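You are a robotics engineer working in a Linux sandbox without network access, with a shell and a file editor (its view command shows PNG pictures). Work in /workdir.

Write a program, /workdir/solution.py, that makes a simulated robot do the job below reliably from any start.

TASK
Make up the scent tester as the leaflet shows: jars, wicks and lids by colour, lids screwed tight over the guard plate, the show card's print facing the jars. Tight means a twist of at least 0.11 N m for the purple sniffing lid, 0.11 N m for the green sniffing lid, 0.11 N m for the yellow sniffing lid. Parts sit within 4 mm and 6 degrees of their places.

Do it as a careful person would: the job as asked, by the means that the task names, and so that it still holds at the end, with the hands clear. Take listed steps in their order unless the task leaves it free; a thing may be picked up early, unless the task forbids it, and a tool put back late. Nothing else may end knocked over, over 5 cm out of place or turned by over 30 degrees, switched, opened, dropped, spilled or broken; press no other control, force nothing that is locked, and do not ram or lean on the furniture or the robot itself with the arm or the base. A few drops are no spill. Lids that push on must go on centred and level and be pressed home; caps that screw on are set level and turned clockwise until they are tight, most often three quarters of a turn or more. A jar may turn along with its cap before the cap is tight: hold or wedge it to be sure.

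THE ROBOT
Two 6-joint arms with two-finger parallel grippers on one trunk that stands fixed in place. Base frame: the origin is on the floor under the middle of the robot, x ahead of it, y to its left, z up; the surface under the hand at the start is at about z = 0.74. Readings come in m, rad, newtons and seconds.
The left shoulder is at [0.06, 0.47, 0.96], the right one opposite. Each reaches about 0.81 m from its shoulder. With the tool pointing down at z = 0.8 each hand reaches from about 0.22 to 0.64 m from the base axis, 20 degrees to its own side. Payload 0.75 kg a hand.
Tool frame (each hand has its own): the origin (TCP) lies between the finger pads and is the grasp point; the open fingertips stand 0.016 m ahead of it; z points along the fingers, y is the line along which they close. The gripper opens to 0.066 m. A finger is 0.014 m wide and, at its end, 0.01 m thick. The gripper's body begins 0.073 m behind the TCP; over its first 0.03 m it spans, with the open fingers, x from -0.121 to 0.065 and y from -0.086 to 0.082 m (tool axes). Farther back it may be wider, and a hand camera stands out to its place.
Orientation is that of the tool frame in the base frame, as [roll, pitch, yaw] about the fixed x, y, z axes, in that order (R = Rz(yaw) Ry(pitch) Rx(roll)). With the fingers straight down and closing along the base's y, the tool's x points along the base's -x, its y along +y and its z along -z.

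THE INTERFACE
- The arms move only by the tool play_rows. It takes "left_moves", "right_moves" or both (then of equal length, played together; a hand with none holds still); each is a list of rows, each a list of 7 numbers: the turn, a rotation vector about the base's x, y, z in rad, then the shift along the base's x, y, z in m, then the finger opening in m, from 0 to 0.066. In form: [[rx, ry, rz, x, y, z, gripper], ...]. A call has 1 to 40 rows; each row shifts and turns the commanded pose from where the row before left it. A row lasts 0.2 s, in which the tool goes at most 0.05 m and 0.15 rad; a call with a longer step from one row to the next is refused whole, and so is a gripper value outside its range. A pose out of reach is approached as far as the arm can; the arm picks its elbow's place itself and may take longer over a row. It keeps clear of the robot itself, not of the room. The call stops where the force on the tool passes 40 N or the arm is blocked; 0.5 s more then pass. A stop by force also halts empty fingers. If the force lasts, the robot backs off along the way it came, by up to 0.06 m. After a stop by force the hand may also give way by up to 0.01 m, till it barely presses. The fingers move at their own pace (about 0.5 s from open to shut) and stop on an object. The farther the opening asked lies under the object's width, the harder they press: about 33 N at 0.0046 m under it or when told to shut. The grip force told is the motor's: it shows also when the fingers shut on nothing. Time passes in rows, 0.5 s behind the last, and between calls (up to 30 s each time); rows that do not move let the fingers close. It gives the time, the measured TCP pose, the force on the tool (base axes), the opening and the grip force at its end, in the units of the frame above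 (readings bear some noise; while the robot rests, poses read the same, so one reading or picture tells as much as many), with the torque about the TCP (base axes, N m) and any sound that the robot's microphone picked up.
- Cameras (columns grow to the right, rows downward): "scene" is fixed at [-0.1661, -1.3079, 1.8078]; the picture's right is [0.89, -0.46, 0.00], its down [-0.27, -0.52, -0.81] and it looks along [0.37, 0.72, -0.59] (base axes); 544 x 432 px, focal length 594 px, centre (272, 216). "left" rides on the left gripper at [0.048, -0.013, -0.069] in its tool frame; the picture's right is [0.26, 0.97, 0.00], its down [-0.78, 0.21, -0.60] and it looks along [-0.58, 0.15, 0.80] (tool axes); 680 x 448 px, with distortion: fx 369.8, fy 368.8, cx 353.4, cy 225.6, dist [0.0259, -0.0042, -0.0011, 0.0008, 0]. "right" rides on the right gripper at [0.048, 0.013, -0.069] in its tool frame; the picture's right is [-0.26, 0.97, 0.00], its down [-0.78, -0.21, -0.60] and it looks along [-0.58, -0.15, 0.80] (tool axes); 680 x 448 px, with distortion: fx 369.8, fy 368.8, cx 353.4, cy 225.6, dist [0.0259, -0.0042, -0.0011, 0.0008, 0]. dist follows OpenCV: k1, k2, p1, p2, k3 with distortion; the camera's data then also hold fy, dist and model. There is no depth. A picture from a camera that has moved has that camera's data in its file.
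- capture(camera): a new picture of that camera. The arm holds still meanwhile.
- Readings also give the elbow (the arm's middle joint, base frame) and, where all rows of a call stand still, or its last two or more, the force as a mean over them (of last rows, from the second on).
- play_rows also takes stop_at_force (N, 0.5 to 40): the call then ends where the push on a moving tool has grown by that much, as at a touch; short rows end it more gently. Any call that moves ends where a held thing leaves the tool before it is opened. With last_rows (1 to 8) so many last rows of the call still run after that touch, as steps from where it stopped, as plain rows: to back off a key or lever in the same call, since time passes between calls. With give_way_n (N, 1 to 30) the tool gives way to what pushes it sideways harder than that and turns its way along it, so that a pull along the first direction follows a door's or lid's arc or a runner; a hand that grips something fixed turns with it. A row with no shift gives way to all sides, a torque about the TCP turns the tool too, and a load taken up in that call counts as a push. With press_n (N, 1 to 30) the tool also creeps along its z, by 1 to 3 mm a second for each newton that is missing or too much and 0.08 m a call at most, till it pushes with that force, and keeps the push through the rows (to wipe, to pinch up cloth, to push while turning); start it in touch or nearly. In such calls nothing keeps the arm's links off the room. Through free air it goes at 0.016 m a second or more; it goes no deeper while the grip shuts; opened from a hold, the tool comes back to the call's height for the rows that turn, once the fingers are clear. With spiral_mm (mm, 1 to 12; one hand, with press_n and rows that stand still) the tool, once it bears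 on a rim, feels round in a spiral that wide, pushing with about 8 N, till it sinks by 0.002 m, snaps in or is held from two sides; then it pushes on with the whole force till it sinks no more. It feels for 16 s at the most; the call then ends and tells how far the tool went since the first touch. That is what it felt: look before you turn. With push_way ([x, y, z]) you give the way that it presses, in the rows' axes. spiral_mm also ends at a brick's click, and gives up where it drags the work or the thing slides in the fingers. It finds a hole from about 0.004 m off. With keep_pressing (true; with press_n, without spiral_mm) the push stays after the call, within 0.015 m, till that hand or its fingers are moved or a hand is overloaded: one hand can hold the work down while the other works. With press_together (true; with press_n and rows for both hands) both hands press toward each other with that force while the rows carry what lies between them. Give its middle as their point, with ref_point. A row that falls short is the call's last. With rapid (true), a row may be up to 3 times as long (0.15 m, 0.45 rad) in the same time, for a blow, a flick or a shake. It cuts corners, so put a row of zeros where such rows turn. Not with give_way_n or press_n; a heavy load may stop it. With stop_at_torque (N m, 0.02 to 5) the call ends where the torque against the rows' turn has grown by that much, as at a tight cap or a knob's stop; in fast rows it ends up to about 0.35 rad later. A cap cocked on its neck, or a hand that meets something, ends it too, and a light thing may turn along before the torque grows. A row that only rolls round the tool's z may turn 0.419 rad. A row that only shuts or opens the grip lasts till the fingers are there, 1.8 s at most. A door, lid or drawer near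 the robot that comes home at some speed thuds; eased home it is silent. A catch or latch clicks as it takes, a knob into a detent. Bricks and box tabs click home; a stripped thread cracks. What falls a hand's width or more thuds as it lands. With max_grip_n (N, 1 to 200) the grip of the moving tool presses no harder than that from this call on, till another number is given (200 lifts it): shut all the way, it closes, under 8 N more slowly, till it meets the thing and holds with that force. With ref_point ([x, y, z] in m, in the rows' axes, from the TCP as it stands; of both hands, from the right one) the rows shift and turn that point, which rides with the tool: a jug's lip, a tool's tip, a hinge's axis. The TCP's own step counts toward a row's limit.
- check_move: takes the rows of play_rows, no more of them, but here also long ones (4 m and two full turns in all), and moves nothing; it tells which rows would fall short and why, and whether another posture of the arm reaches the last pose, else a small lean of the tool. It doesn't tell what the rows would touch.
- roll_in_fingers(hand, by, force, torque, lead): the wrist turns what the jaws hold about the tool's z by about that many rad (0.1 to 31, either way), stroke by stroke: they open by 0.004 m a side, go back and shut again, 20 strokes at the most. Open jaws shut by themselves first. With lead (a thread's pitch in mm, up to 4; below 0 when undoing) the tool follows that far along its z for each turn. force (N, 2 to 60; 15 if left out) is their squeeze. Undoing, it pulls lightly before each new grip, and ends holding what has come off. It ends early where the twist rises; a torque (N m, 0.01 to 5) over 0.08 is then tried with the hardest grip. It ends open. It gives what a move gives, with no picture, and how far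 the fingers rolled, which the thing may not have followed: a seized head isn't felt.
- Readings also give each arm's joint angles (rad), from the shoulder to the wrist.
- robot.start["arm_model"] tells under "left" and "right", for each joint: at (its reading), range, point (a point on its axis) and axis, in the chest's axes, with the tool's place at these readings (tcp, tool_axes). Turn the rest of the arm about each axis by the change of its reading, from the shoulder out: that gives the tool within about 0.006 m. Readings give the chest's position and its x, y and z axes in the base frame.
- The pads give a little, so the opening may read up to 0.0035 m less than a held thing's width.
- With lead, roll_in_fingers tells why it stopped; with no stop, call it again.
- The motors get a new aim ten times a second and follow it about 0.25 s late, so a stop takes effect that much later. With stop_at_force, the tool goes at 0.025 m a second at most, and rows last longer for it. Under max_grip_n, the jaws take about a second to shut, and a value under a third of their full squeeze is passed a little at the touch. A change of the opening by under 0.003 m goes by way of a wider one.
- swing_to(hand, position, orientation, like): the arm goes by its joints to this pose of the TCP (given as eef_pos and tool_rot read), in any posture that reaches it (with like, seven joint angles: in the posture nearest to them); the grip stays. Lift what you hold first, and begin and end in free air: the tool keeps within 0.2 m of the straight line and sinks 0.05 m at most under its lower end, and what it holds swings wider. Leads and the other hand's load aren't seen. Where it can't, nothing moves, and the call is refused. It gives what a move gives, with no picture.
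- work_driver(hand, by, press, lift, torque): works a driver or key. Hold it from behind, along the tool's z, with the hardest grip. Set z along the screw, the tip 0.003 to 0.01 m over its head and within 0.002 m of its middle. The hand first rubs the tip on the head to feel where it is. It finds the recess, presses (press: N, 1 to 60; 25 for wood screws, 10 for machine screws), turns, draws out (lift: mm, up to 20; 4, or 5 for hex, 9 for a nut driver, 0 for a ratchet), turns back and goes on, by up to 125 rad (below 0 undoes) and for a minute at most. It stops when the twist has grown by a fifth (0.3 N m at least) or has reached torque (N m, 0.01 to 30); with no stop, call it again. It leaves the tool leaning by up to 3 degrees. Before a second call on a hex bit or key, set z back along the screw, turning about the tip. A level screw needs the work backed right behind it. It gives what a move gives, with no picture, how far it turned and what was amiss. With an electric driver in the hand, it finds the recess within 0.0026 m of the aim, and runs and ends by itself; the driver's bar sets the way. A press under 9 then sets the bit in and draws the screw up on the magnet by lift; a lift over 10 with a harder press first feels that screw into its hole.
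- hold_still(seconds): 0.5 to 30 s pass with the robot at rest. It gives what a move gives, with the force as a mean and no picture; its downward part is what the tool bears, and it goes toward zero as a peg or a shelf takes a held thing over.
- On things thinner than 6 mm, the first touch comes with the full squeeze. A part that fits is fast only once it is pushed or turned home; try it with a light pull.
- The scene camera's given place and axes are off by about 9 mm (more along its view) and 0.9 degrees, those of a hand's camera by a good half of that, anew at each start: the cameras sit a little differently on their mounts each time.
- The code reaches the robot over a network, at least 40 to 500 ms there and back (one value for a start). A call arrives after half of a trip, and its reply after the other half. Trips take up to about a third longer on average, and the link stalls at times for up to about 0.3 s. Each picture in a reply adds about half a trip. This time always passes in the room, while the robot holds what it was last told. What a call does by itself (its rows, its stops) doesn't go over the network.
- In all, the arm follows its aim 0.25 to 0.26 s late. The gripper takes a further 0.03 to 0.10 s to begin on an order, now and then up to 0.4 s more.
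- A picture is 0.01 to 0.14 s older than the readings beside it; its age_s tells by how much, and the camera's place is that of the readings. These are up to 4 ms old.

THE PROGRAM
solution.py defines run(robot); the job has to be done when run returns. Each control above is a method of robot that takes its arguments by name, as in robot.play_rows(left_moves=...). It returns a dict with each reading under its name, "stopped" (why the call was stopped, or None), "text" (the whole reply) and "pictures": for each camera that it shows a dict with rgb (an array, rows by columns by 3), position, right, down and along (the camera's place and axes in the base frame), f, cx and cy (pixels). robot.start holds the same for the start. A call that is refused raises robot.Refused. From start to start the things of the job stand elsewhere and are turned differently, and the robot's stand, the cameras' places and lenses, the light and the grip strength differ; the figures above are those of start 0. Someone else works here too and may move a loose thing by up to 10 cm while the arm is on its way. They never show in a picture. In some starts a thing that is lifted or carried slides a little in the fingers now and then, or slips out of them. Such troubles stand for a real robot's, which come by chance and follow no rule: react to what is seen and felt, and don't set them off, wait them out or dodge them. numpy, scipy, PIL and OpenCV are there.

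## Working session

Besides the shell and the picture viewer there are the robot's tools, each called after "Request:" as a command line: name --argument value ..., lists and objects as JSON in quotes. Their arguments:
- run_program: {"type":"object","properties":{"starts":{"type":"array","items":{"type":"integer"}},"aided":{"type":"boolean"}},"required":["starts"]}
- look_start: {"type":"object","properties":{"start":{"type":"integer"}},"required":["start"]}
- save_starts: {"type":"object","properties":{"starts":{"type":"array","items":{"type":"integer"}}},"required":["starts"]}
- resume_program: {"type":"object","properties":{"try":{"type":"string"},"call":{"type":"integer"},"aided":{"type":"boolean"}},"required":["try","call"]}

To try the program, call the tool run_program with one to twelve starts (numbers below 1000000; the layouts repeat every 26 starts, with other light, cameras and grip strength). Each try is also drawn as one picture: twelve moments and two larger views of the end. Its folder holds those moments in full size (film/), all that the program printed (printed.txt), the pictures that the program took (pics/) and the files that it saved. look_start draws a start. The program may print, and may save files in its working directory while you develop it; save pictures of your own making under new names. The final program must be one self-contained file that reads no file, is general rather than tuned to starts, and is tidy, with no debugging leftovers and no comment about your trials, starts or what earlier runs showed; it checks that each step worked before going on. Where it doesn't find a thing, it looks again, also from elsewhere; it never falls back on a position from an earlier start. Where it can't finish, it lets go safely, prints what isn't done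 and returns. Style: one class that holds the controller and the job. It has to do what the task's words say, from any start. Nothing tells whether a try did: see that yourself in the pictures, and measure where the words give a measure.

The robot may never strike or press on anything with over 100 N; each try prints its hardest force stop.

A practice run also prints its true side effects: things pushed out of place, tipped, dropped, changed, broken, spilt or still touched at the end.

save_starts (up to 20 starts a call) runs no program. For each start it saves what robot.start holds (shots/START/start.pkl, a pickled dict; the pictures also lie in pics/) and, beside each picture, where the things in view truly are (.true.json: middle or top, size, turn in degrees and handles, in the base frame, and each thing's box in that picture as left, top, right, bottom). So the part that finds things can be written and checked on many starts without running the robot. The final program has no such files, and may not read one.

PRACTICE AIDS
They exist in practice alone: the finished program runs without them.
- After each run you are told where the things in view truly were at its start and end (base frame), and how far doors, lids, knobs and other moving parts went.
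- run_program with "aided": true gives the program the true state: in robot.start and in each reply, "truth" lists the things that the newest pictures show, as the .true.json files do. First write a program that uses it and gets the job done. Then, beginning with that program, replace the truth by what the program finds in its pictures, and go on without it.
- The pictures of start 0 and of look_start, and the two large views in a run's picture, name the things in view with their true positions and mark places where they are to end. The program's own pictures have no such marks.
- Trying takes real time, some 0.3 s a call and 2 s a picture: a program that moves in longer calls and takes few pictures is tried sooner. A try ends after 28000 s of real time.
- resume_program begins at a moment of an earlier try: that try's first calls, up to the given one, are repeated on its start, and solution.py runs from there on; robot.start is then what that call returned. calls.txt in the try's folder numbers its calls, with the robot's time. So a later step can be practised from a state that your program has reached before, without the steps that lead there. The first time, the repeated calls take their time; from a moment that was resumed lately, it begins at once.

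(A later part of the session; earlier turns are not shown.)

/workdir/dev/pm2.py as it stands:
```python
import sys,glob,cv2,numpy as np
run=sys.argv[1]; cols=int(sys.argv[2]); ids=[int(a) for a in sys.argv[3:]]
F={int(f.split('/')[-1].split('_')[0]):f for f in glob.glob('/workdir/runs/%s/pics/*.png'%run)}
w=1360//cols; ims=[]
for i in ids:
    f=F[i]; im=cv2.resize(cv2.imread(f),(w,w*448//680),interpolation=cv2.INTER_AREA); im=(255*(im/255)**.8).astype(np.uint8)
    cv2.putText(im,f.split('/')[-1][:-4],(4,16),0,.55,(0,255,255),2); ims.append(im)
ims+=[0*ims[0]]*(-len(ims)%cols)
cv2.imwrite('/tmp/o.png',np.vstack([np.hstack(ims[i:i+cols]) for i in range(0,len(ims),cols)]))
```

```bash
cd /workdir/dev; cat src/d_arms.py; cat hooks.py; sed -n 255,320p ../runs/055_start600026/calls.txt | tr '\n' ';'
```

```text
class ScentTester:
    """The controller of the two arms and the job that they do. A hitch in any step raises RuntimeError."""

    def __init__(self, robot):
        self.robot = robot
        self.reply = robot.start
        self.things = make_things()
        self.parts = [thing for thing in self.things.values() if thing.grasps]
        self.base = self.things["base"]
        self.calibrated, self.calibrations = False, 0
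        self.unsurveyed = True              # something may stand where it isn't known to be
        self.shaken = False                 # a hitch has yet to be recovered from
        self.patience = 0                   # the hitches that the present step may still meet
        self.table_top = np.empty((0, 2))   # points at which the table has been seen
        self.arms = {}
        for hand in HANDS:
            tool = read_tool(robot.start, hand)
            joints = inverse(hand, inv(shoulder(hand)) @ tool)
            mount = inv(tool) @ read_camera(robot.start["pictures"][hand])
            self.arms[hand] = Record(
                joints=joints, opening=OPEN, given_mount=mount,                                     # as read
                aim=joints, bias=np.zeros(6), width=OPEN,                                           # as commanded
                mount=mount, root=shoulder(hand), offsets=np.zeros(6), white=np.full(3, 170.0),     # as calibrated
                held=None, grip=None, gripped=0.0)      # the held thing, its pose in the tool and its width

    # ------------------------------------------------------------ moving

    def anchor(self, hand):
        """Commands an arm to stay where it is, so that its aim is known; tells whether the robot took that."""
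        joints = self.arms[hand].joints
        aim = joints - lags(joints)[0]
        pose = shoulder(hand) @ forward(hand, aim)
        orientation = Rotation.from_matrix(pose[:3, :3]).as_euler("xyz")
        try:
            self.note(self.robot.swing_to(hand=hand, position=pose[:3, 3].tolist(), orientation=orientation.tolist(),
                                          like=list(self.reply[hand + "_joint angles"])))
        except self.robot.Refused:
            return False
        self.arms[hand].aim, self.arms[hand].bias = aim, np.zeros(6)
        return True

    def tool(self, hand, joints=None):
        """Where the tool truly is at these joint readings."""
        arm = self.arms[hand]
        return arm.root @ forward(hand, (arm.joints if joints is None else joints) + arm.offsets)

    def joints_for(self, hand, pose):
        arm = self.arms[hand]
        return inverse(hand, inv(arm.root) @ pose) - arm.offsets

    def note(self, reply):
        """Takes in the readings of a reply."""
        self.reply = reply
        for hand, arm in self.arms.items():
            arm.joints = inverse(hand, inv(shoulder(hand)) @ read_tool(reply, hand))
            arm.opening = reply[hand + "_opening"]
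            if arm.held:
                arm.held.pose = self.tool(hand) @ arm.grip

    def play(self, hand, aims, rest=2, **options):
        """Commands a row of joint aims."""
        arm = self.arms[hand]
        poses = forward(hand, np.array([arm.aim, *aims]))
        rows = []
        for step in difference(poses[1:], poses[:-1]) if len(aims) else []:
            count = int(max(norm(step[:3]) / 0.145, norm(step[3:]) / 0.048)) + 1
            rows += [[*(step / count).tolist(), arm.width]] * count
        rows += [[0.0] * 6 + [arm.width]] * rest
        for first in range(0, len(rows), 40):
            self.note(self.robot.play_rows(**{hand + "_moves": rows[first:first + 40]}, **options))
            if self.reply["stopped"]:
                reason, arm.aim = self.reply["stopped"], arm.joints - lags(arm.joints)[0]
                self.anchor(hand)
                raise RuntimeError(f"the {hand} arm was stopped: {reason}")
        if len(aims):
            arm.aim = aims[-1]
        if self.has_lost_hold(hand):
            raise RuntimeError(f"the {arm.held.name} has slipped from the fingers")

    def has_lost_hold(self, hand):
        arm = self.arms[hand]
        return arm.held is not None and arm.opening < arm.gripped - min(0.008, arm.gripped / 2)

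    def follow(self, hand, waypoints, pace=0.04, free=True, lift=1.0):
        """Moves through joint waypoints, aiming past each by the joints' friction; upward, by the share lift of it.

        In free air, a share of the error that is left is taken as a bias of the commanded pose."""
        arm = self.arms[hand]
        aims, last = [], arm.joints
        sag, play = lags(last)
        lead = np.clip((arm.aim + sag - last) / play, -1, 1) * (0.5, 0.7, 0.5, 0.5, 0.5, 0.5)
        for joints in limited(hand, np.array(waypoints), -0.06):
            change = joints - last
            lead = np.where(abs(change) > 1e-4, np.tanh(change / JOINT_EASE), lead)
            lead[1] = max(lead[1], -lift)
            step = difference(*forward(hand, np.array([joints, last])))
            count = int(max(norm(step[3:]), 0.3 * norm(step[:3]), 0.2 * abs(change).max()) / pace) + 1
            for target in np.linspace(last, joints, count + 1)[1:]:
                sag, play = lags(target)
                aims.append(target + lead * play - sag)
            last = joints
        self.play(hand, aims)
        error = difference(*forward(hand, np.array([arm.joints, last])))
        if norm(error[3:]) > 0.03:
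            if not self.anchor(hand):
                self.relax(hand)
            raise RuntimeError(f"the {hand} arm doesn't follow its way")
        if free:
            bias = np.clip(arm.bias + 0.3 * error, -BIAS_LIMIT, BIAS_LIMIT)
            arm.aim, arm.bias = inverse(hand, stepped(forward(hand, arm.aim), bias - arm.bias)), bias

    def slopes(self, hand, joints, point):
        """How a point of the tool turns and shifts, in base axes, with each joint."""
        poses = self.tool(hand, joints + np.vstack([np.zeros(6), 1e-5 * np.eye(6)])) @ shift(*point)
        return difference(poses[1:], poses[0]).T / 1e-5

    def correction(self, hand, goal, point):
        """Joints that bring a point of the tool to its place at goal, sparing joints that need hardly move."""
        joints = self.arms[hand].joints
        scale = JOINT_STRIDE * max(1.0, abs(self.joints_for(hand, goal) - joints).max() / 0.01)
        free, change = np.ones(6, bool), np.zeros(6)
        for sweep in range(5):
            error = difference(goal @ shift(*point), self.tool(hand, joints + change) @ shift(*point)) / LEEWAY
            slope = self.slopes(hand, joints + change, point) / LEEWAY[:, None] * free
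            stiffness = slope.T @ slope + np.diag(scale ** -2.0)
            change = change + np.linalg.solve(stiffness, slope.T @ error - change / scale ** 2)
            if sweep in (2, 3):
                free &= abs(change) > JOINT_STILL
                change = change * free
        return joints + change

    def error(self, hand, goal, point=(0, 0, 0)):
        return difference(goal @ shift(*point), self.tool(hand) @ shift(*point))

    def settle(self, hand, goal, point, tolerance, height=2.5 * MM, tries=4):
        """Brings a point of the tool to its place at goal, by as many corrections as it takes."""
        for attempt in range(tries + 2):
            error = self.error(hand, goal, point)
            placed = norm(error[3:5]) < tolerance and abs(error[5]) < height
            aligned = norm(error[:2]) < 25 * tolerance and abs(error[2]) < 10 * tolerance
            if placed and aligned or attempt >= tries and norm(error[3:]) < 4 * MM or norm(error[3:]) > 0.05:
                break
            self.follow(hand, [self.correction(hand, goal, point)], pace=0.015)
        if norm(self.error(hand, goal, point)[3:]) > 0.008:
            raise RuntimeError(f"the {hand} hand doesn't get to where it should")

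    def slide(self, hand, goal, pace=0.012, free=True):
        """Moves the tool to goal on a straight line."""
        start = self.tool(hand)
        count = int(norm(goal[:3, 3] - start[:3, 3]) / 0.015) + 1
        steps = difference(goal, start) * np.linspace(0, 1, count + 1)[1:, None]
        self.follow(hand, self.joints_for(hand, stepped(start, steps)), pace, free)

    def relax(self, hand):
        """Takes back whatever push the arm's aim puts on the things that it touches."""
        arm = self.arms[hand]
        self.play(hand, [arm.joints - lags(arm.joints)[0]], rest=1)

    def fingers(self, hand, width, force=FULL_GRIP):
        self.arms[hand].width = width
        self.play(hand, [], rest=2 if force == FULL_GRIP else 5, max_grip_n=force)

    def shortfall(self, hand, way, points):
        """By how much a way through joint waypoints comes closer to things than it should, and than its ends do."""
        samples = np.vstack([np.linspace(a, b, int(abs(b - a).max() / 0.04) + 2) for a, b in zip(way, way[1:])])
        gaps = self.gaps(self.tool(hand, samples), points, self.arms[hand].held, self.hand_cloud(OTHER[hand]))
        return norm((np.minimum(gaps[[0, -1]].min(0) - MM, 0.025) - gaps.min(0)).clip(0))

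    def travel(self, hand, goal):
        """Moves through free air to a tool pose: over whatever is in the way, and around it where that won't do."""
        arm, points, options = self.arms[hand], self.moving_points(hand), []
        ends = np.array([arm.joints, limited(hand, self.joints_for(hand, goal), -0.01)])
        for height in (0, 0.85, 0.88, 0.92, 0.96, 1.0, 1.05)[3 * self.unsurveyed:]:
            rise = height - self.tool(hand, ends)[:, 2, 3]
            raised = limited(hand, self.joints_for(hand, shift(z=rise) @ self.tool(hand, ends)), 0.03)
            way = np.array([ends[0], *np.where(rise[:, None] > 0.005, raised, ends), ends[1]])
            options.append((self.shortfall(hand, way, points), way))
            if options[-1][0] == 0:
                break
        shortfall, way = min(options, key=lambda option: option[0])
        for bend in np.random.default_rng(0).normal(size=(300, 2, 6)) * np.resize((0.05, 0.12, 0.25), (300, 1, 1)):
            if shortfall < 0.005:
                break
            bent = np.array([way[0], *np.clip(way[1:3] + bend, JOINT_LOW, JOINT_HIGH), way[3]])
            trial = self.shortfall(hand, bent, points)
            if trial < shortfall - 0.5 * MM:
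                shortfall, way = trial, bent
        corners = [joints for joints, end in zip(way[1:3], ends) if (joints != end).any()]
        self.follow(hand, np.repeat([*corners, ends[1]], 2, 0), pace=0.03 if arm.held else 0.04)

    def park(self, hand):
        if norm(self.error(hand, parking(hand))[3:]) > 0.05:
            self.travel(hand, parking(hand))

    def is_parked(self, hand):
        return not self.arms[hand].held and norm(self.error(hand, parking(hand))[3:]) < 0.05
import pickle, time, os, traceback
np.set_printoptions(linewidth=220, formatter={'float': lambda v: '%6.2f' % v})
LOG = open('log.txt', 'w', buffering=1)
def log(*a): print(*a, file=LOG)
class Counting:
    def __init__(s, robot): s.r = robot; s.start = robot.start; s.Refused = robot.Refused; s.n = 0; s.pics = 0; s.clock = 0; s.truth = {}; s.tr(robot.start)
    def tr(s, d):
        t = d.get('truth', []); t = t['things'] if isinstance(t, dict) else t
        for x in t: s.truth[x['name']] = x
    def __getattr__(s, k):
        def f(**kw):
            s.n += 1; d = getattr(s.r, k)(**kw); s.clock = d.get('clock', s.clock); s.tr(d)
            if k == 'capture': s.pics += 1
            if d.get('stopped'): log('   STOP', s.n, d['stopped'])
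            if 'sound' in d.get('text', '').lower() or 'heard' in d.get('text', '').lower(): log('   SOUND', s.n, [l for l in d['text'].split('\n') if 'sound' in l.lower() or 'heard' in l.lower()])
            return d
        return f
def st(v): return 'r[%5.1f %5.1f %5.1f] t[%6.1f %6.1f %6.1f]' % (*(v[:3] / DEG), *(v[3:] / MM))
def wrap(name, after):
    f = getattr(ScentTester, name, None)
    if f is None: return
    def g(self, *a, **k):
        pre = {n: t.pose for n, t in self.things.items()}
        try: r = f(self, *a, **k)
        except RuntimeError as e:
            if not getattr(e, 'seen', 0): log('!!', self.robot.n, 'p%d' % self.robot.pics, name, e, getattr(self, 'first', '')); e.seen = 1
            raise
        except Exception as e:
            if not getattr(e, 'seen', 0): log('!! Error', self.robot.n, traceback.format_exc()); e.seen = 1
            raise
        m = after(self, r, pre, *a, **k)
        if m: log('%4d p%-3d %6.1f %s %s' % (self.robot.n, self.robot.pics, self.robot.clock, name, m))
        return r
    setattr(ScentTester, name, g)
def _fit(s, r, pre, t, views, *a, **k):
    s.last = r; s.nfit = getattr(s, 'nfit', 0) + 1
    if s.nfit == 1: s.first = ''
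    if s.nfit <= 2: s.first += '[%s %.2f/%d]' % (t.name, r.share, r.expected)
def _look(s, r, pre, hand):
    s.view = r; s.nfit = 0
    os.makedirs('v', exist_ok=True)
    pickle.dump(dict(hand=hand, camera=r.camera, joints=r.joints, focal=r.focal, centre=r.centre, distortion=r.distortion, arms={h: {k: (v.name if k == 'held' and v else v) for k, v in vars(a).items()} for h, a in s.arms.items()}, poses=pre, seats={n: t.seat for n, t in s.things.items()}, n=s.robot.n), open('v/%03d.pkl' % s.robot.pics, 'wb'))
def lastfit(s): return 'share %.2f met %d n%d' % (s.last.share, s.last.met, s.nfit)
def fm(s, h): return 'F%s M%s' % (np.array(s.reply[h + '_force']), np.array(s.reply[h + '_moment']))
PLAYS = []
def _play(s, r, pre, h, aims, **k):
    a = s.arms[h]
    if len(aims): PLAYS.append((s.robot.n, h, aims[-1], a.joints, a.held.kind if a.held else None, a.bias))
def _follow(s, r, pre, h, W, pace=0.04, free=True, lift=1):
    PLAYS[-1] += (W[-1], free, len(W))
def _wt(s, r, pre, h):
    lid = [t for t in s.parts if t.kind == 'lid' and not t.tight][0]; p = apply(inv(s.base.pose @ lid.home), apply(s.tool(h), [(0, 0, PINCH)]))[0] / MM
    return '%.2f turned %.1f g %.0f p %s' % (r, lid.turned, s.reply[h + '_finger_force'], p.round(1))
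def tilt(T): return np.arcsin(-T[2, 0]) / DEG
wrap('fit', _fit); wrap('look', _look); wrap('play', _play); wrap('follow', _follow); wrap('wrist_torque', _wt)
wrap('see_base', lambda s, r, pre, h, w: '%s %s %s' % (h, bool(r), lastfit(s) if hasattr(s, 'last') else ''))
wrap('solve_calibration', lambda s, r, pre, x: str(r) if len(r) in (8, 16) or r.max() > 8 else '')
wrap('locate', lambda s, r, pre, t, *a: '%s %s %s' % (t.name, r, '' if t.pose is None else '%s %.0f up %.1f' % (t.pose[:3, 3] / MM, heading(t.pose) / DEG, t.pose[2, 2])))
wrap('sight', lambda s, r, pre, t, *a: '%s %s %s%s' % (t.name, lastfit(s), st(difference(t.pose, pre[t.name])), '' if t.seat is None else ' seat ' + st(as_step(inv(t.home) @ t.seat @ turn('z', -heading(t.seat))))))
wrap('measure_held', lambda s, r, pre, h, v: '%s %s %s' % (s.arms[h].held.name, lastfit(s), st(as_step(inv(s.tool(h) @ shift(z=PINCH)) @ s.arms[h].held.pose @ inv(pre[s.arms[h].held.name]) @ s.tool(h) @ shift(z=PINCH)))))
wrap('settle', lambda s, r, pre, h, g, p, *a, **k: st(s.error(h, g, p)))
wrap('slide', lambda s, r, pre, h, g, **k: '%s Fz %.0f' % (st(s.error(h, g)), s.reply[h + '_force'][2]))
wrap('travel', lambda s, r, pre, h, g: '%s %s q%s' % (h, st(s.error(h, g)), s.arms[h].joints))
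wrap('fingers', lambda s, r, pre, h, w, *a: '%.1f -> %.1f %.1fN' % (w / MM, s.arms[h].opening / MM, s.reply[h + '_finger_force']))
wrap('lower', lambda s, r, pre, h, home: '%s %s %.1f' % (s.arms[h].held.name, r, s.height_over(h, home) / MM))
wrap('plan', lambda s, r, pre, t: '======== %s %s cost %.1f %s ' % (t.name, r.hand, r.cost, 'direct' if r.stop is None else 'table' if r.taker is None else 'air') + ('held' if r.grasp is None else 'tilt %.0f w %.0f sq %s' % (tilt(t.grasps.held[r.grasp]), t.grasps.width[r.grasp] / MM, t.grasps.square[r.grasp])))
def _where(s, h, home):
    a = s.arms[h]; e = -s.error(h, home, a.grip[:3, 3])[3:] / MM; e[2] -= a.held.guide / MM; return '(%.1f %.1f %.1f)' % tuple(e)
_sink0, _jig0 = ScentTester.sink, ScentTester.jiggle
def _jig(s, h, home): s.trail.append(_where(s, h, home)); _jig0(s, h, home)
def _sink(s, h, home, height, limit):
    s.trail = []; r = _sink0(s, h, home, height, limit); t = s.arms[h].held
    log('%4d p%-3d %6.1f sink %s to %.0f %s n=%d %s' % (s.robot.n, s.robot.pics, s.robot.clock, t.name, (height - t.guide) / MM, r, len(s.trail), ' '.join(s.trail + [_where(s, h, home)]))); return r
ScentTester.sink, ScentTester.jiggle = _sink, _jig
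wrap('measure_lid', lambda s, r, pre, h, t: '%s %s seat %s' % (t.name, lastfit(s), st(as_step(inv(t.home) @ t.seat @ turn('z', -heading(t.seat))))))
wrap('mend', lambda s, r, pre, t: t.name); wrap('unscrew', lambda s, r, pre, t: t.name)
wrap('anchor', lambda s, r, pre, h: '%s %s %s' % (h, r, ((s.arms[h].aim + lags(s.arms[h].joints)[0] - s.arms[h].joints) * 1e3)))
wrap('plan_stroke', lambda s, r, pre, t: '======== %s %s n %d tilt %.0f' % (t.name, r[0], len(r[1]), tilt(r[1][0])))
def _adv(s, r, pre, part):
    pickle.dump(PLAYS, open('plays.pkl', 'wb')); pickle.dump(dump(s), open('ck_%04d.pkl' % s.robot.n, 'wb'))
    return 'CK %s done %s cpu %.0f' % (part.name, s.is_done(part), time.process_time())
wrap('advance', _adv); wrap('locate_fallen', lambda s, r, pre, t, *v: '%s %s %s' % (t.name, t.seat is not None and st(as_step(t.seat)), lastfit(s))); wrap('recover', lambda s, r, pre: 'ok'); wrap('calibrate', lambda s, r, pre: _adv(s, r, pre, s.parts[0]))
def dump(s): return dict(table_top=s.table_top, n=s.robot.n, pics=s.robot.pics, arms={h: {k: (v.name if k == 'held' and v else v) for k, v in vars(a).items()} for h, a in s.arms.items()}, poses={n: t.pose for n, t in s.things.items()}, seats={n: t.seat for n, t in s.things.items()}, extra={n: {k: v for k, v in vars(t).items() if k in ('turned', 'tight')} for n, t in s.things.items()})
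def save(s, tag):
    pickle.dump(dump(s), open('ck_%s.pkl' % tag.replace(' ', '_'), 'wb')); log('CHECKPOINT', tag, s.robot.n)
def load(robot, f):
    c = pickle.load(open('/workdir/runs/' + f, 'rb'))
    start = robot.start; robot.start = pickle.load(open('/workdir/shots/0/start.pkl', 'rb')); s = ScentTester(robot); robot.start = start
    for n, t in s.things.items():
        t.pose, t.seat = c['poses'].get(n), c['seats'].get(n); vars(t).update({k: v for k, v in c.get('extra', {}).get(n, {}).items() if k in ('turned', 'tight')})
    for h, a in c['arms'].items(): vars(s.arms[h]).update(a)
    for a in s.arms.values():
        a.held = s.things[a.held] if a.held else None
        if hasattr(a, 'sag'): a.aim = a.aim + a.sag
    s.unsurveyed = False; s.calibrated = True; s.table_top = c.get('table_top', s.table_top)
    robot.n = c['n']; s.play('left', [], rest=1); return s
def finish(s):
    s.run()
def guarded(robot, f):
    try: f()
    except Exception: log(traceback.format_exc()); print(traceback.format_exc()[-400:])
    pickle.dump(PLAYS, open('plays.pkl', 'wb')); print(robot.n, 'calls', robot.pics, 'pics', 'cpu %.0f' % time.process_time())
def run(robot):
    robot = Counting(robot); guarded(robot, ScentTester(robot).run)
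255 494.3 s capture;256 496.5 s play_rows;257 496.6 s capture;258 499.0 s play_rows;259 499.1 s capture;260 502.3 s play_rows;261 502.4 s capture;262 518.9 s play_rows;263 518.9 s capture;264 521.2 s play_rows;265 521.2 s capture;266 523.7 s play_rows;267 523.7 s capture;268 527.0 s play_rows;269 527.0 s capture;270 543.2 s play_rows;271 543.2 s capture;272 545.5 s play_rows;273 545.5 s capture;274 548.0 s play_rows;275 548.0 s capture;276 551.3 s play_rows;277 551.4 s capture;278 567.9 s play_rows;279 567.9 s capture;280 570.2 s play_rows;281 570.2 s capture;282 572.7 s play_rows;283 572.7 s capture;284 576.0 s play_rows;285 576.0 s capture;286 591.8 s play_rows;287 591.9 s capture;288 594.1 s play_rows;289 594.2 s capture;290 596.6 s play_rows;291 596.7 s capture;292 599.9 s play_rows;293 600.0 s capture;294 615.7 s play_rows;295 615.8 s capture;296 618.0 s play_rows;297 618.1 s capture;298 620.5 s play_rows;299 620.6 s capture;300 623.8 s play_rows;301 623.9 s capture;302 640.1 s play_rows;303 640.2 s capture;304 642.5 s play_rows;305 642.5 s capture;306 645.0 s play_rows;307 645.0 s capture;308 648.3 s play_rows;309 648.3 s capture;310 664.7 s play_rows;311 664.8 s capture;312 667.0 s play_rows;313 667.0 s capture;314 669.5 s play_rows;315 669.5 s capture;316 672.8 s play_rows;317 672.9 s capture;318 690.0 s play_rows;
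```

```bash
cd /workdir/dev; sed -n 195,256p ../runs/055_start600026/calls.txt | tr '\n' ';'; ls ../runs/055_start600026/pics/*.png | xargs -n1 basename | tr '\n' ' '; cat src/e_seeing.py
```

```text
195 372.6 s capture;196 374.1 s play_rows;197 375.3 s play_rows;198 376.5 s play_rows;199 377.7 s play_rows;200 379.2 s play_rows;201 379.3 s capture;202 385.2 s play_rows;203 385.3 s capture;204 386.8 s play_rows;205 388.6 s play_rows;206 389.5 s play_rows;207 391.1 s play_rows;208 393.3 s play_rows;209 394.5 s play_rows;210 394.5 s capture;211 399.2 s play_rows;212 403.4 s play_rows;213 403.5 s capture;214 405.4 s play_rows;215 405.4 s capture;216 406.9 s play_rows;217 408.1 s play_rows;218 409.3 s play_rows;219 410.9 s play_rows;220 410.9 s capture;221 415.8 s play_rows;222 415.8 s capture;223 417.3 s play_rows;224 418.4 s play_rows;225 419.6 s play_rows;226 420.8 s play_rows;227 420.9 s capture;228 422.7 s play_rows;229 424.1 s play_rows;230 426.2 s play_rows;231 427.2 s play_rows;232 428.4 s play_rows;233 430.5 s play_rows;234 431.7 s play_rows;235 431.7 s capture;236 439.8 s play_rows;237 439.9 s capture;238 441.8 s play_rows;239 441.9 s capture;240 443.4 s play_rows;241 444.6 s play_rows;242 446.1 s play_rows;243 446.2 s capture;244 460.6 s play_rows;245 466.1 s play_rows;246 469.5 s play_rows;247 469.6 s capture;248 471.8 s play_rows;249 471.9 s capture;250 474.3 s play_rows;251 474.4 s capture;252 477.6 s play_rows;253 477.7 s capture;254 494.2 s play_rows;255 494.3 s capture;256 496.5 s play_rows;000_left.png 000_right.png 000_scene.png 006_left.png 009_left.png 011_left.png 014_left.png 017_left.png 019_left.png 022_left.png 024_left.png 028_right.png 031_right.png 033_right.png 036_right.png 039_right.png 042_right.png 044_right.png 047_right.png 051_left.png 054_left.png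 056_left.png 059_left.png 063_right.png 065_right.png 067_right.png 070_right.png 074_left.png 077_left.png 082_left.png 084_left.png 088_left.png 098_left.png 102_right.png 105_right.png 111_right.png 113_right.png 117_right.png 126_right.png 130_left.png 132_left.png 137_left.png 140_left.png 147_left.png 151_right.png 155_right.png 161_right.png 163_right.png 165_right.png 174_right.png 177_left.png 179_left.png 183_left.png 186_left.png 188_left.png 198_left.png 200_left.png 203_left.png 207_left.png 209_left.png 214_left.png 223_left.png 226_left.png 228_left.png 234_left.png 236_left.png 244_left.png 247_right.png 249_right.png 254_right.png 257_right.png 262_right.png 270_right.png 273_right.png 275_right.png 279_right.png 284_left.png 286_left.png 288_left.png 290_left.png 293_left.png 295_left.png 297_left.png 299_left.png 301_left.png 304_left.png 306_left.png 308_left.png 310_left.png 312_left.png 314_left.png 317_left.png 319_left.png 321_left.png 323_left.png 325_left.png 328_left.png 330_left.png 332_left.png 334_left.png 336_left.png 338_left.png 340_left.png 343_left.png 345_left.png 347_left.png 349_left.png 351_left.png 354_left.png 356_left.png 358_left.png 360_left.png 
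    # ------------------------------------------------------------ seeing

    def look(self, hand):
        """A picture by a hand's camera, with its colours sorted and the robot masked out."""
        picture = self.robot.capture(camera=hand)["pictures"][hand]
        view = Record(hand=hand, raw=picture["rgb"], joints=self.arms[hand].joints, distortion=picture["dist"],
                      focal=np.array([picture["f"], picture["fy"]]),
                      centre=np.array([picture["cx"], picture["cy"]]) - 0.5)
        self.develop(view)
        return view

    def develop(self, view):
        """Adds to a view its camera's pose, its balanced colours and the mask of what the hands leave open."""
        arm = self.arms[view.hand]
        tool = self.tool(view.hand, view.joints)
        view.camera = tool @ arm.mount
        view.rgb = view.raw * (170 / arm.white).astype(np.float32)
        view.maps = colour_maps(view.rgb)
        solids = [(tool, corners) for corners in finger_corners(arm.opening)]
        other = OTHER[view.hand]
        solids += [(self.tool(other), corners) for corners in finger_corners(self.arms[other].opening) + body_corners()]
        hidden = silhouette(view, solids, 6)
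        if not self.calibrated:
            dark = cv2.morphologyEx((view.raw.max(2) < 42).astype(np.uint8), cv2.MORPH_OPEN, np.ones((9, 9)))
            hidden |= cv2.dilate(dark, np.ones((11, 11))) > 0
        view.open = np.pad(~hidden[4:-4, 4:-4], 4).astype(np.float32)

    def others(self, ignored):
        return [thing for thing in self.things.values() if thing.pose is not None and thing is not ignored]

    def bystanders(self, thing):
        return [other for other in self.others(thing) if other.colour]

    def holder_of(self, thing):
        return next((hand for hand, arm in self.arms.items() if arm.held is thing), None)

    def loose_parts(self):
        return [part for part in self.parts if part.pose is not None and part.seat is None and not self.holder_of(part)]

    def visible_edges(self, thing, pose, view):
        """Indices of the edge samples that the view should show, and which of them lie before their own colour."""
        edges = thing.shape.edges
        eye = (inv(pose) @ view.camera)[:3, 3]
        sight = eye - edges.point
        index = np.flatnonzero(((sight * edges.front).sum(1) > 0) & ((sight * edges.back).sum(1) < 0))
        index = index[sample(view.open, pixels_of(view, pose, edges.point[index])) > 0.9]
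        sight = sight[index] / norm(sight[index], axis=1, keepdims=True)
        across = np.cross(sight, edges.tangent[index])
        inward = np.sign((across * edges.inward[index]).sum(1, keepdims=True))
        across *= inward / (norm(across, axis=1, keepdims=True) + 1e-9)
        beside = edges.point[index] - 1.5 * MM * across
        hidden, faint = np.zeros((2, len(index)), bool)
        for other in [thing] + self.bystanders(thing):
            local = np.eye(4) if other is thing else inv(other.pose) @ pose
            start, points = apply(local, [eye])[0], apply(local, beside)
            alike, solid = np.isin(edges.colour[index], (other.colour, "blank")), np.ones(len(index), bool)
            margin = 2.5 * MM if thing is self.base and other.kind in ("plate", "card") else -0.3 * MM
            if other.kind == "jar" and thing.kind == "wick":
                inner = apply(local, edges.point[index])
                mouth = inner + (start - inner) * (JAR_TOP * MM - inner[:, 2:]) / (start[2] - inner[:, 2:])
                solid = norm(mouth[:, :2], axis=1) > (JAR_BORE - 0.5) * MM
            for number, piece in enumerate(other.shape.pieces):
                middle = piece.corners.mean(0) - start
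                near = norm(np.cross(sight @ local[:3, :3].T, middle), axis=1) < norm(piece.half) + 0.004
                near &= (edges.piece[index] != number) if other is thing else True
                for flags, rows, limit in ((hidden, near & solid, 1 - 2.5 * MM / norm(eye)),
                                           (hidden if other is thing else faint, near & alike, 9.0)):
                    if rows.any():
                        flags[rows] |= pierces(start, points[rows], piece, limit, margin)
        return index[~hidden], faint[~hidden]

    def fit(self, thing, views, start, spread, pivot=None, reaches=(14, 8, 4, 2.5, 2), nudge=(0, 0, 0, 0, 0, 0)):
        """Lays a thing's edges on those in the views. spread: how far it may turn and shift about pivot.

        The search begins a nudge away from start; what the views leave open goes back to start.
        Gives the pose, the number of edge samples that were met and expected, and the share of the two."""
        pivot = footing(start) if pivot is None else pivot
        edges, inner, step = thing.shape.edges, inv(pivot) @ start, np.array(nudge, float)
        for reach in reaches:
            pose, traces, expected = pivot @ motion(step) @ inner, [], 0
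            for view in views:
                index, faint = self.visible_edges(thing, pose, view)
                if reach > 4 and (~faint).sum() >= 12:
                    index, faint = index[~faint], faint[~faint]
                expected += len(index) - 0.4 * faint.sum()
                if len(index):
                    local = inv(view.camera) @ pose
                    found, normals, good = trace_edges(
                        view, apply(local, edges.point[index]), edges.tangent[index] @ local[:3, :3].T,
                        edges.inward[index] @ local[:3, :3].T, np.where(faint, "plain", edges.colour[index]), reach)
                    traces.append((view, apply(inner, edges.point[index[good]]), found[good], normals[good]))
            if not traces:
                return Record(pose=start, share=0.0, met=0, expected=0)
            for scale in (reach / 2, reach / 4, reach / 6, reach / 6):
                misses, slopes = [], []
                for view, points, found, normals in traces:
                    local, moved = inv(view.camera) @ pivot, apply(motion(step), points)
                    seen = apply(local, moved)
                    misses.append(((found - project(view, seen)) * normals).sum(1))
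                    pull = normals * view.focal / seen[:, 2:]
                    pull = np.c_[pull, -(pull * seen[:, :2]).sum(1) / seen[:, 2]] @ local[:3, :3]
                    slopes.append(np.c_[np.cross(moved - step[3:], pull), pull])
                miss, slope = np.concatenate(misses), np.vstack(slopes)
                weighted = slope.T / (1 + (miss / scale) ** 2) / max(1.0, scale) ** 2
                information = weighted @ slope + np.diag(spread ** -2.0)
                step = step + np.linalg.solve(information, weighted @ miss - step / spread ** 2)
        met = int((abs(miss) < 1.0).sum())
        return Record(pose=pivot @ motion(step) @ inner, share=met / max(expected, met), met=met, expected=expected)

    def evidence(self, thing, view, colour):
        """+1 where the view shows the colour, -1 where it doesn't, 0 where other things or the robot explain it."""
        shown = view.maps[colour] > 0
        unknown = np.zeros_like(shown)
        for other in self.bystanders(thing):
            if thing is self.base and other.seat is not None:
                continue
            covered = silhouette(view, [(other.pose, piece.corners) for piece in other.shape.pieces], 2)
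            alike = other.colour == colour or {other.colour, colour} == {"pale", "grey"} or other.kind == "leaflet"
            unknown |= covered if alike else covered & ~shown
            if other.kind == "base" and colour in COLOURS:
                unknown |= silhouette(view, [(other.pose, ring(28, 10, BASE_TOP, middle=(POCKET_X[colour], -53)))], 2)
        return cv2.blur(np.where(unknown, 0, np.where(shown, 1, -1)).astype(np.float32) * view.open, (3, 3))

    def candidates(self, thing, views, rest, low, high, count=3):
        """Likely poses of a thing that stands as rest says, with x, y and yaw between low and high."""
        form = thing.shape
        jars = [part for part in self.parts if thing is self.base and part.kind == "jar" and part.seat is not None]
        full = form.fill + [(colour, weight, apply(jar.seat, points))
                            for jar in jars for colour, weight, points in jar.shape.fill]
        maps = [{colour: self.evidence(thing, view, colour) for colour, _, _ in form.fill} for view in views]

        def score(places, fill):
            poses, total = shift(places[:, 0], places[:, 1], TABLE) @ turn("z", places[:, 2]) @ rest, 0.0
            for view, shown in zip(views, maps):
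                merit = sum(weight * sample(shown[colour], pixels_of(view, poses, points)).mean(1)
                            for colour, weight, points in fill)
                if form.face is not None:
                    merit *= ((view.camera[:3, 3] - poses[:, :3, 3]) * (poses[:, :3, :3] @ form.face)).sum(1) > 0
                total += merit
            return total

        span, radius = high[2] - low[2], max(norm(piece.half) for piece in form.pieces)
        yaws = low[2] + np.linspace(0, span, int(span * radius / 0.014) + 1, endpoint=False)
        x, y = grid(np.arange(low[0], high[0], form.cell), np.arange(low[1], high[1], form.cell))
        colour, _, points = form.fill[0]
        square = np.stack(grid((-0.6, 0.6), (-0.6, 0.6), [0]), -1) * (0.04 if thing.kind == "plate" else form.cell)
        heart = apply(rest, points).mean(0) * UP + square
        glimpsed = sum(sample(shown[colour], pixels_of(view, shift(x, y, TABLE), heart)).max(1) > 0.5
                       for view, shown in zip(views, maps)) > 0
        if not np.any(glimpsed):
            return []
        places = np.array([np.c_[x[glimpsed], y[glimpsed], np.full(glimpsed.sum(), yaw)] for yaw in yaws])
        sparse = [(colour, weight, points[::1 + len(points) // 9]) for colour, weight, points in full]
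        scores = np.concatenate([score(row, sparse) for row in places])
        places, results = places.reshape(-1, 3), []
        for _ in range(count + 2):
            place = places[scores.argmax()]
            turned = abs((places[:, 2] - place[2] + span / 2) % span - span / 2)
            scores[(norm(places[:, :2] - place[:2], axis=1) < 0.02) & (turned < 0.5)] = -np.inf
            for size in (0.6, 0.5, 0.3, 0.15):
                trials = place + np.stack(grid(*[(0, -size, size)] * 3), -1) * (form.cell, form.cell, span / len(yaws))
                merits = score(trials, full)
                place = trials[merits.argmax()]
            if all(norm((place - other) * (1, 1, 0.05)) > 0.005 for _, other in results):
                results.append((merits.max(), place))
        return [shift(*place[:2], TABLE) @ turn("z", place[2]) @ rest
                for merit, place in sorted(results, key=lambda result: -result[0])[:count] if merit > 0.2]

    def put(self, thing, pose):
        """Notes where a thing is, and with it, whatever goes along."""
        thing.pose, hand = pose, self.holder_of(thing)
        if hand:
            self.arms[hand].grip = inv(self.tool(hand)) @ pose
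        elif thing is self.base:
            for part in self.parts:
                if part.seat is not None:
                    part.pose = None if pose is None else pose @ part.seat
        elif thing.seat is not None:
            thing.seat = None if pose is None else inv(self.base.pose) @ pose
        elif thing.kind == "card" and pose is not None:
            self.things["holder"].pose = footing(pose, TABLE)

    def locate(self, thing, views, low=WORK_AREA[0], high=WORK_AREA[1]):
        """Seeks a thing on the table in these views; gives the share of its edges that was met."""
        fits, holder, best = [], self.things["holder"].pose, None
        spread = IN_HOLDER if thing.kind == "card" else ON_TABLE
        for number, rest in enumerate(thing.rests):
            yaws = (0, 2 * np.pi / (1 if number else thing.shape.symmetry))
            for pose in self.candidates(thing, views, rest, (*low, yaws[0]), (*high, yaws[1])):
                self.put(thing, pose)
                fits.append(self.fit(thing, views, pose, spread))
            if fits and best_of(fits).share < 0.7:
                fits.append(self.fit(thing, views, best_of(fits).pose, spread, reaches=(28, 20, 14, 8, 4, 2.5, 2)))
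            best = best_of(fits)
            if best and best.share > 0.7 and best.met > 20:
                break
        found = best is not None and best.share > (0.35 if len(views) > 1 else 0.7) and best.met > 20
        self.things["holder"].pose = holder
        self.put(thing, best.pose if found else None)
        self.unsurveyed |= not found
        return best.share if found else 0.0

    def locate_fallen(self, part, views, least):
        """Seeks a missing part at any height and slant: it may have come down on the base or on other parts."""
        home = self.goal(part) if part.kind == "lid" else self.base.pose @ part.home
        fits, middle = [self.fit(part, views, home, RELEASED)], self.base.pose[:2, 3]
        for height, (number, rest) in product((0.005, 0.025, 0.05, 0.07), enumerate(part.rests)):
            reach = 0.35 if height < 0.01 else 0.14
            low, high = (*middle - reach, 0), (*middle + reach, 2 * np.pi / (1 if number else part.shape.symmetry))
            for pose in self.candidates(part, views, shift(z=height) @ rest, low, high, 2):
                fits.append(self.fit(part, views, pose, ANYHOW))
        best = self.fit(part, views, best_of(fits).pose, ANYHOW)
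        if best.share > max(least, 0.55) and best.met > 40:
            part.pose, part.seat = best.pose, inv(self.base.pose) @ best.pose

    def locate_leaflet(self, views):
        """Finds the line of the leaflet's foot at the back of the table, and then its place along that line."""
        leaflet = self.things["leaflet"]
        poses = self.candidates(leaflet, views, np.eye(4), (0.6, -0.3, -1.8), (0.9, 0.2, -1.35), 5)
        best = line = best_of([self.fit(leaflet, views, pose, ON_TABLE) for pose in poses])
        for along in sorted(np.arange(-0.27, 0.28, 0.015), key=abs) if line else ():
            if best.share < 0.85:
                fit = self.fit(leaflet, views, line.pose @ shift(along), ON_TABLE, reaches=(14, 6, 2.5))
                best = best_of([best, fit])
        leaflet.pose = best.pose if best and best.share > 0.35 else None

    def survey_poses(self, hand, attempt):
        """Tool poses from which a hand's camera covers its half of the table; each attempt has other ones."""
        side, mount = SIDE[hand], self.arms[hand].mount
        aside = about((0.45, 0, 0), turn("z", (0, 0.35, -0.35)[attempt]))
        for (x, y), azimuth, tilt in (((0.44, 0.06), -0.6, 0.1), ((0.43, 0.27), -0.1, -0.1), ((0.6, 0.1), -0.8, 0.15),
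                                      ((0.6, 0.26), 0.5, 0.15)):
            yield aside @ aimed(mount, pointing_down(azimuth * side, tilt), (x, y * side - 0.04, TABLE), 0.38)

    def survey(self):
        """Looks over the table, from one place after another, till everything that stands on it is found."""
        leaflet = self.things["leaflet"]
        sought = [thing for kind in ("base", "card", "jar", "lid", "wick", "plate") for thing in self.things.values()
                  if thing.kind == kind and thing.seat is None and not self.holder_of(thing)]
        for attempt in range(3):
            views = []
            for hand in HANDS:
                if not self.arms[hand].held:
                    self.park(OTHER[hand])
                    for pose in self.survey_poses(hand, attempt):
                        self.travel(hand, pose)
                        views.append(self.look(hand))
            for thing in sought:
                if thing.pose is not None and thing.seat is None:
                    fit = self.fit(thing, views, thing.pose, IN_HOLDER if thing.kind == "card" else ON_TABLE)
                    self.put(thing, fit.pose if fit.share > 0.35 or fit.expected < 20 else None)
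            for thing in sought:
                share = self.locate(thing, views) if thing.pose is None else 1.0
                if share < 0.7 and thing.missed_at is not None and thing.grasps and self.base.pose is not None:
                    self.locate_fallen(thing, views, share)
                if leaflet.pose is None and thing.kind == "card":
                    self.locate_leaflet(views)
            if all(thing.pose is not None for thing in sought + [leaflet]):
                break
        self.unsurveyed = False
        for hand in HANDS:
            side, zone = SIDE[hand], self.things[hand + " neighbour"]
            reaches = [(apply(part.pose, part.shape.corners)[:, 1] * side).max() + 0.05 for part in self.loose_parts()]
            reach = max(reaches + [0.3 if zone.pose is None else zone.pose[1, 3] * side])
            zone.pose = shift(0.55, reach * side, TABLE) @ np.diag([1, side, 1, 1])
        self.map_table(views)

    def map_table(self, views):
        """Notes points of this work place that lie well inside the table's edges."""
        right, left = (self.things[hand + " neighbour"].pose[1, 3] for hand in HANDS[::-1])
        cells = shift(np.arange(0.2, 0.8, 0.005)[:, None], np.arange(right, left, 0.005), TABLE)[..., :3, 3]
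        bare = sum(sample(view.open * (view.maps["table"] > 0), pixels_of(view, np.eye(4), cells)) for view in views)
        inner = cv2.erode((bare > 0.9).astype(np.uint8), np.ones((9, 9)), borderValue=0) > 0
        self.table_top = np.vstack([self.table_top, cells[inner, :2]])

    def watch(self, view):
        """Makes sure that the loose parts close to the camera are still at their places."""
        for part in self.loose_parts():
            colour, _, points = part.shape.fill[0]
            pixels = pixels_of(view, part.pose, points)
            bare = sample(view.open * (view.maps[colour] == 0), pixels).mean()
            if part.kind != "card" and bare > 0.7 and norm(part.pose[:3, 3] - view.camera[:3, 3]) < 0.3:
                if sample(self.evidence(part, view, colour), pixels).mean() < -0.7:
                    middle = part.pose[:2, 3]
                    self.locate(part, [view], middle - 0.13, middle + 0.13)
                    raise RuntimeError(f"the {part.name} isn't where it was")

    def sight(self, thing, view, spread=NEAR):
        """Measures a thing anew from close by, where it should be.

        A view that makes it out badly is passed over if it was missed and then found at this very place before."""
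        is_base = thing is self.base
        if thing.shape.symmetry == ROUND and thing.pose[2, 2] > 0.9:
            spread = spread * (1, 1, 0.01, 1, 1, 1)
        start = footing(thing.pose, TABLE) if is_base else thing.pose
        fit = self.fit(thing, [view], start, spread)
        if fit.share < 0.75 and not self.holder_of(thing):
            nudges = ([(lean, 0, 0, 0, 0, 0) for lean in (-0.08, -0.04, 0.04, 0.08)] if thing.kind == "card"
                      else [(0, 0, 0, x, y, 0) for x, y in product((-3 * MM, 3 * MM), repeat=2)])
            fit = best_of([fit] + [self.fit(thing, [view], start, spread, nudge=nudge) for nudge in nudges])
        if fit.share > (0.6 if is_base else 0.5) and fit.expected >= 8:
            self.put(thing, fit.pose)
            return
        confirmed = thing.missed_at is not None and norm(thing.missed_at - thing.pose[:2, 3]) < 6 * MM
        if fit.expected < (60 if is_base else 8) or confirmed and fit.share > 0.2:
            return
        if not self.holder_of(thing):
            thing.missed_at, thing.seat = thing.pose[:2, 3], None
            self.locate(thing, [] if thing.kind == "card" else [view], thing.missed_at - 0.13, thing.missed_at + 0.13)
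            if is_base and thing.pose is None:
                self.put(thing, start)
        raise RuntimeError(f"the {thing.name} isn't where it was")

    def second_view(self, hand):
        """A picture by a hand that looks on, placed by the base that it shows."""
        view = self.look(hand)
        fit = self.fit(self.base, [view], self.base.pose, OTHER_EYE)
        if fit.share > 0.5:
            view.camera = self.base.pose @ inv(fit.pose) @ view.camera
        return view

    def measure_held(self, hand, views):
        """Finds how the held thing lies in the fingers.

        The card, which the pads hold flat, and a thing that an onlooker sees may only move along the pads."""
        thing, pivot, fits = self.arms[hand].held, self.tool(hand) @ shift(z=PINCH), []
        for swing, x, z in [(0, 0, 0)] + list(product((0, -0.15, 0.15, -0.3, 0.3), (0, -0.005, 0.005), (0.002, 0.008))):
            start = pivot @ shift(x, 0, z) @ turn("y", swing) @ inv(pivot) @ thing.pose
            fits.append(self.fit(thing, views, start, IN_FINGERS, pivot))
            if fits[-1].share > 0.8 - 0.005 * len(fits):
                break
        best = best_of(fits)
        if best.share < 0.45:
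            raise RuntimeError(f"the {thing.name} can't be made out in the fingers")
        taken = np.array([0, 1, 0, 1, 0, 1]) if len(views) > 1 or thing.kind == "card" else np.ones(6)
        step = taken * as_step(inv(pivot) @ best.pose @ inv(thing.pose) @ pivot)
        self.put(thing, pivot @ motion(step) @ inv(pivot) @ thing.pose)
```

```bash
cd /workdir/dev; python3 pm2.py 055_start600026 3 247 249 254 257 262 270 273 275 279
```

```text
(no output)
```

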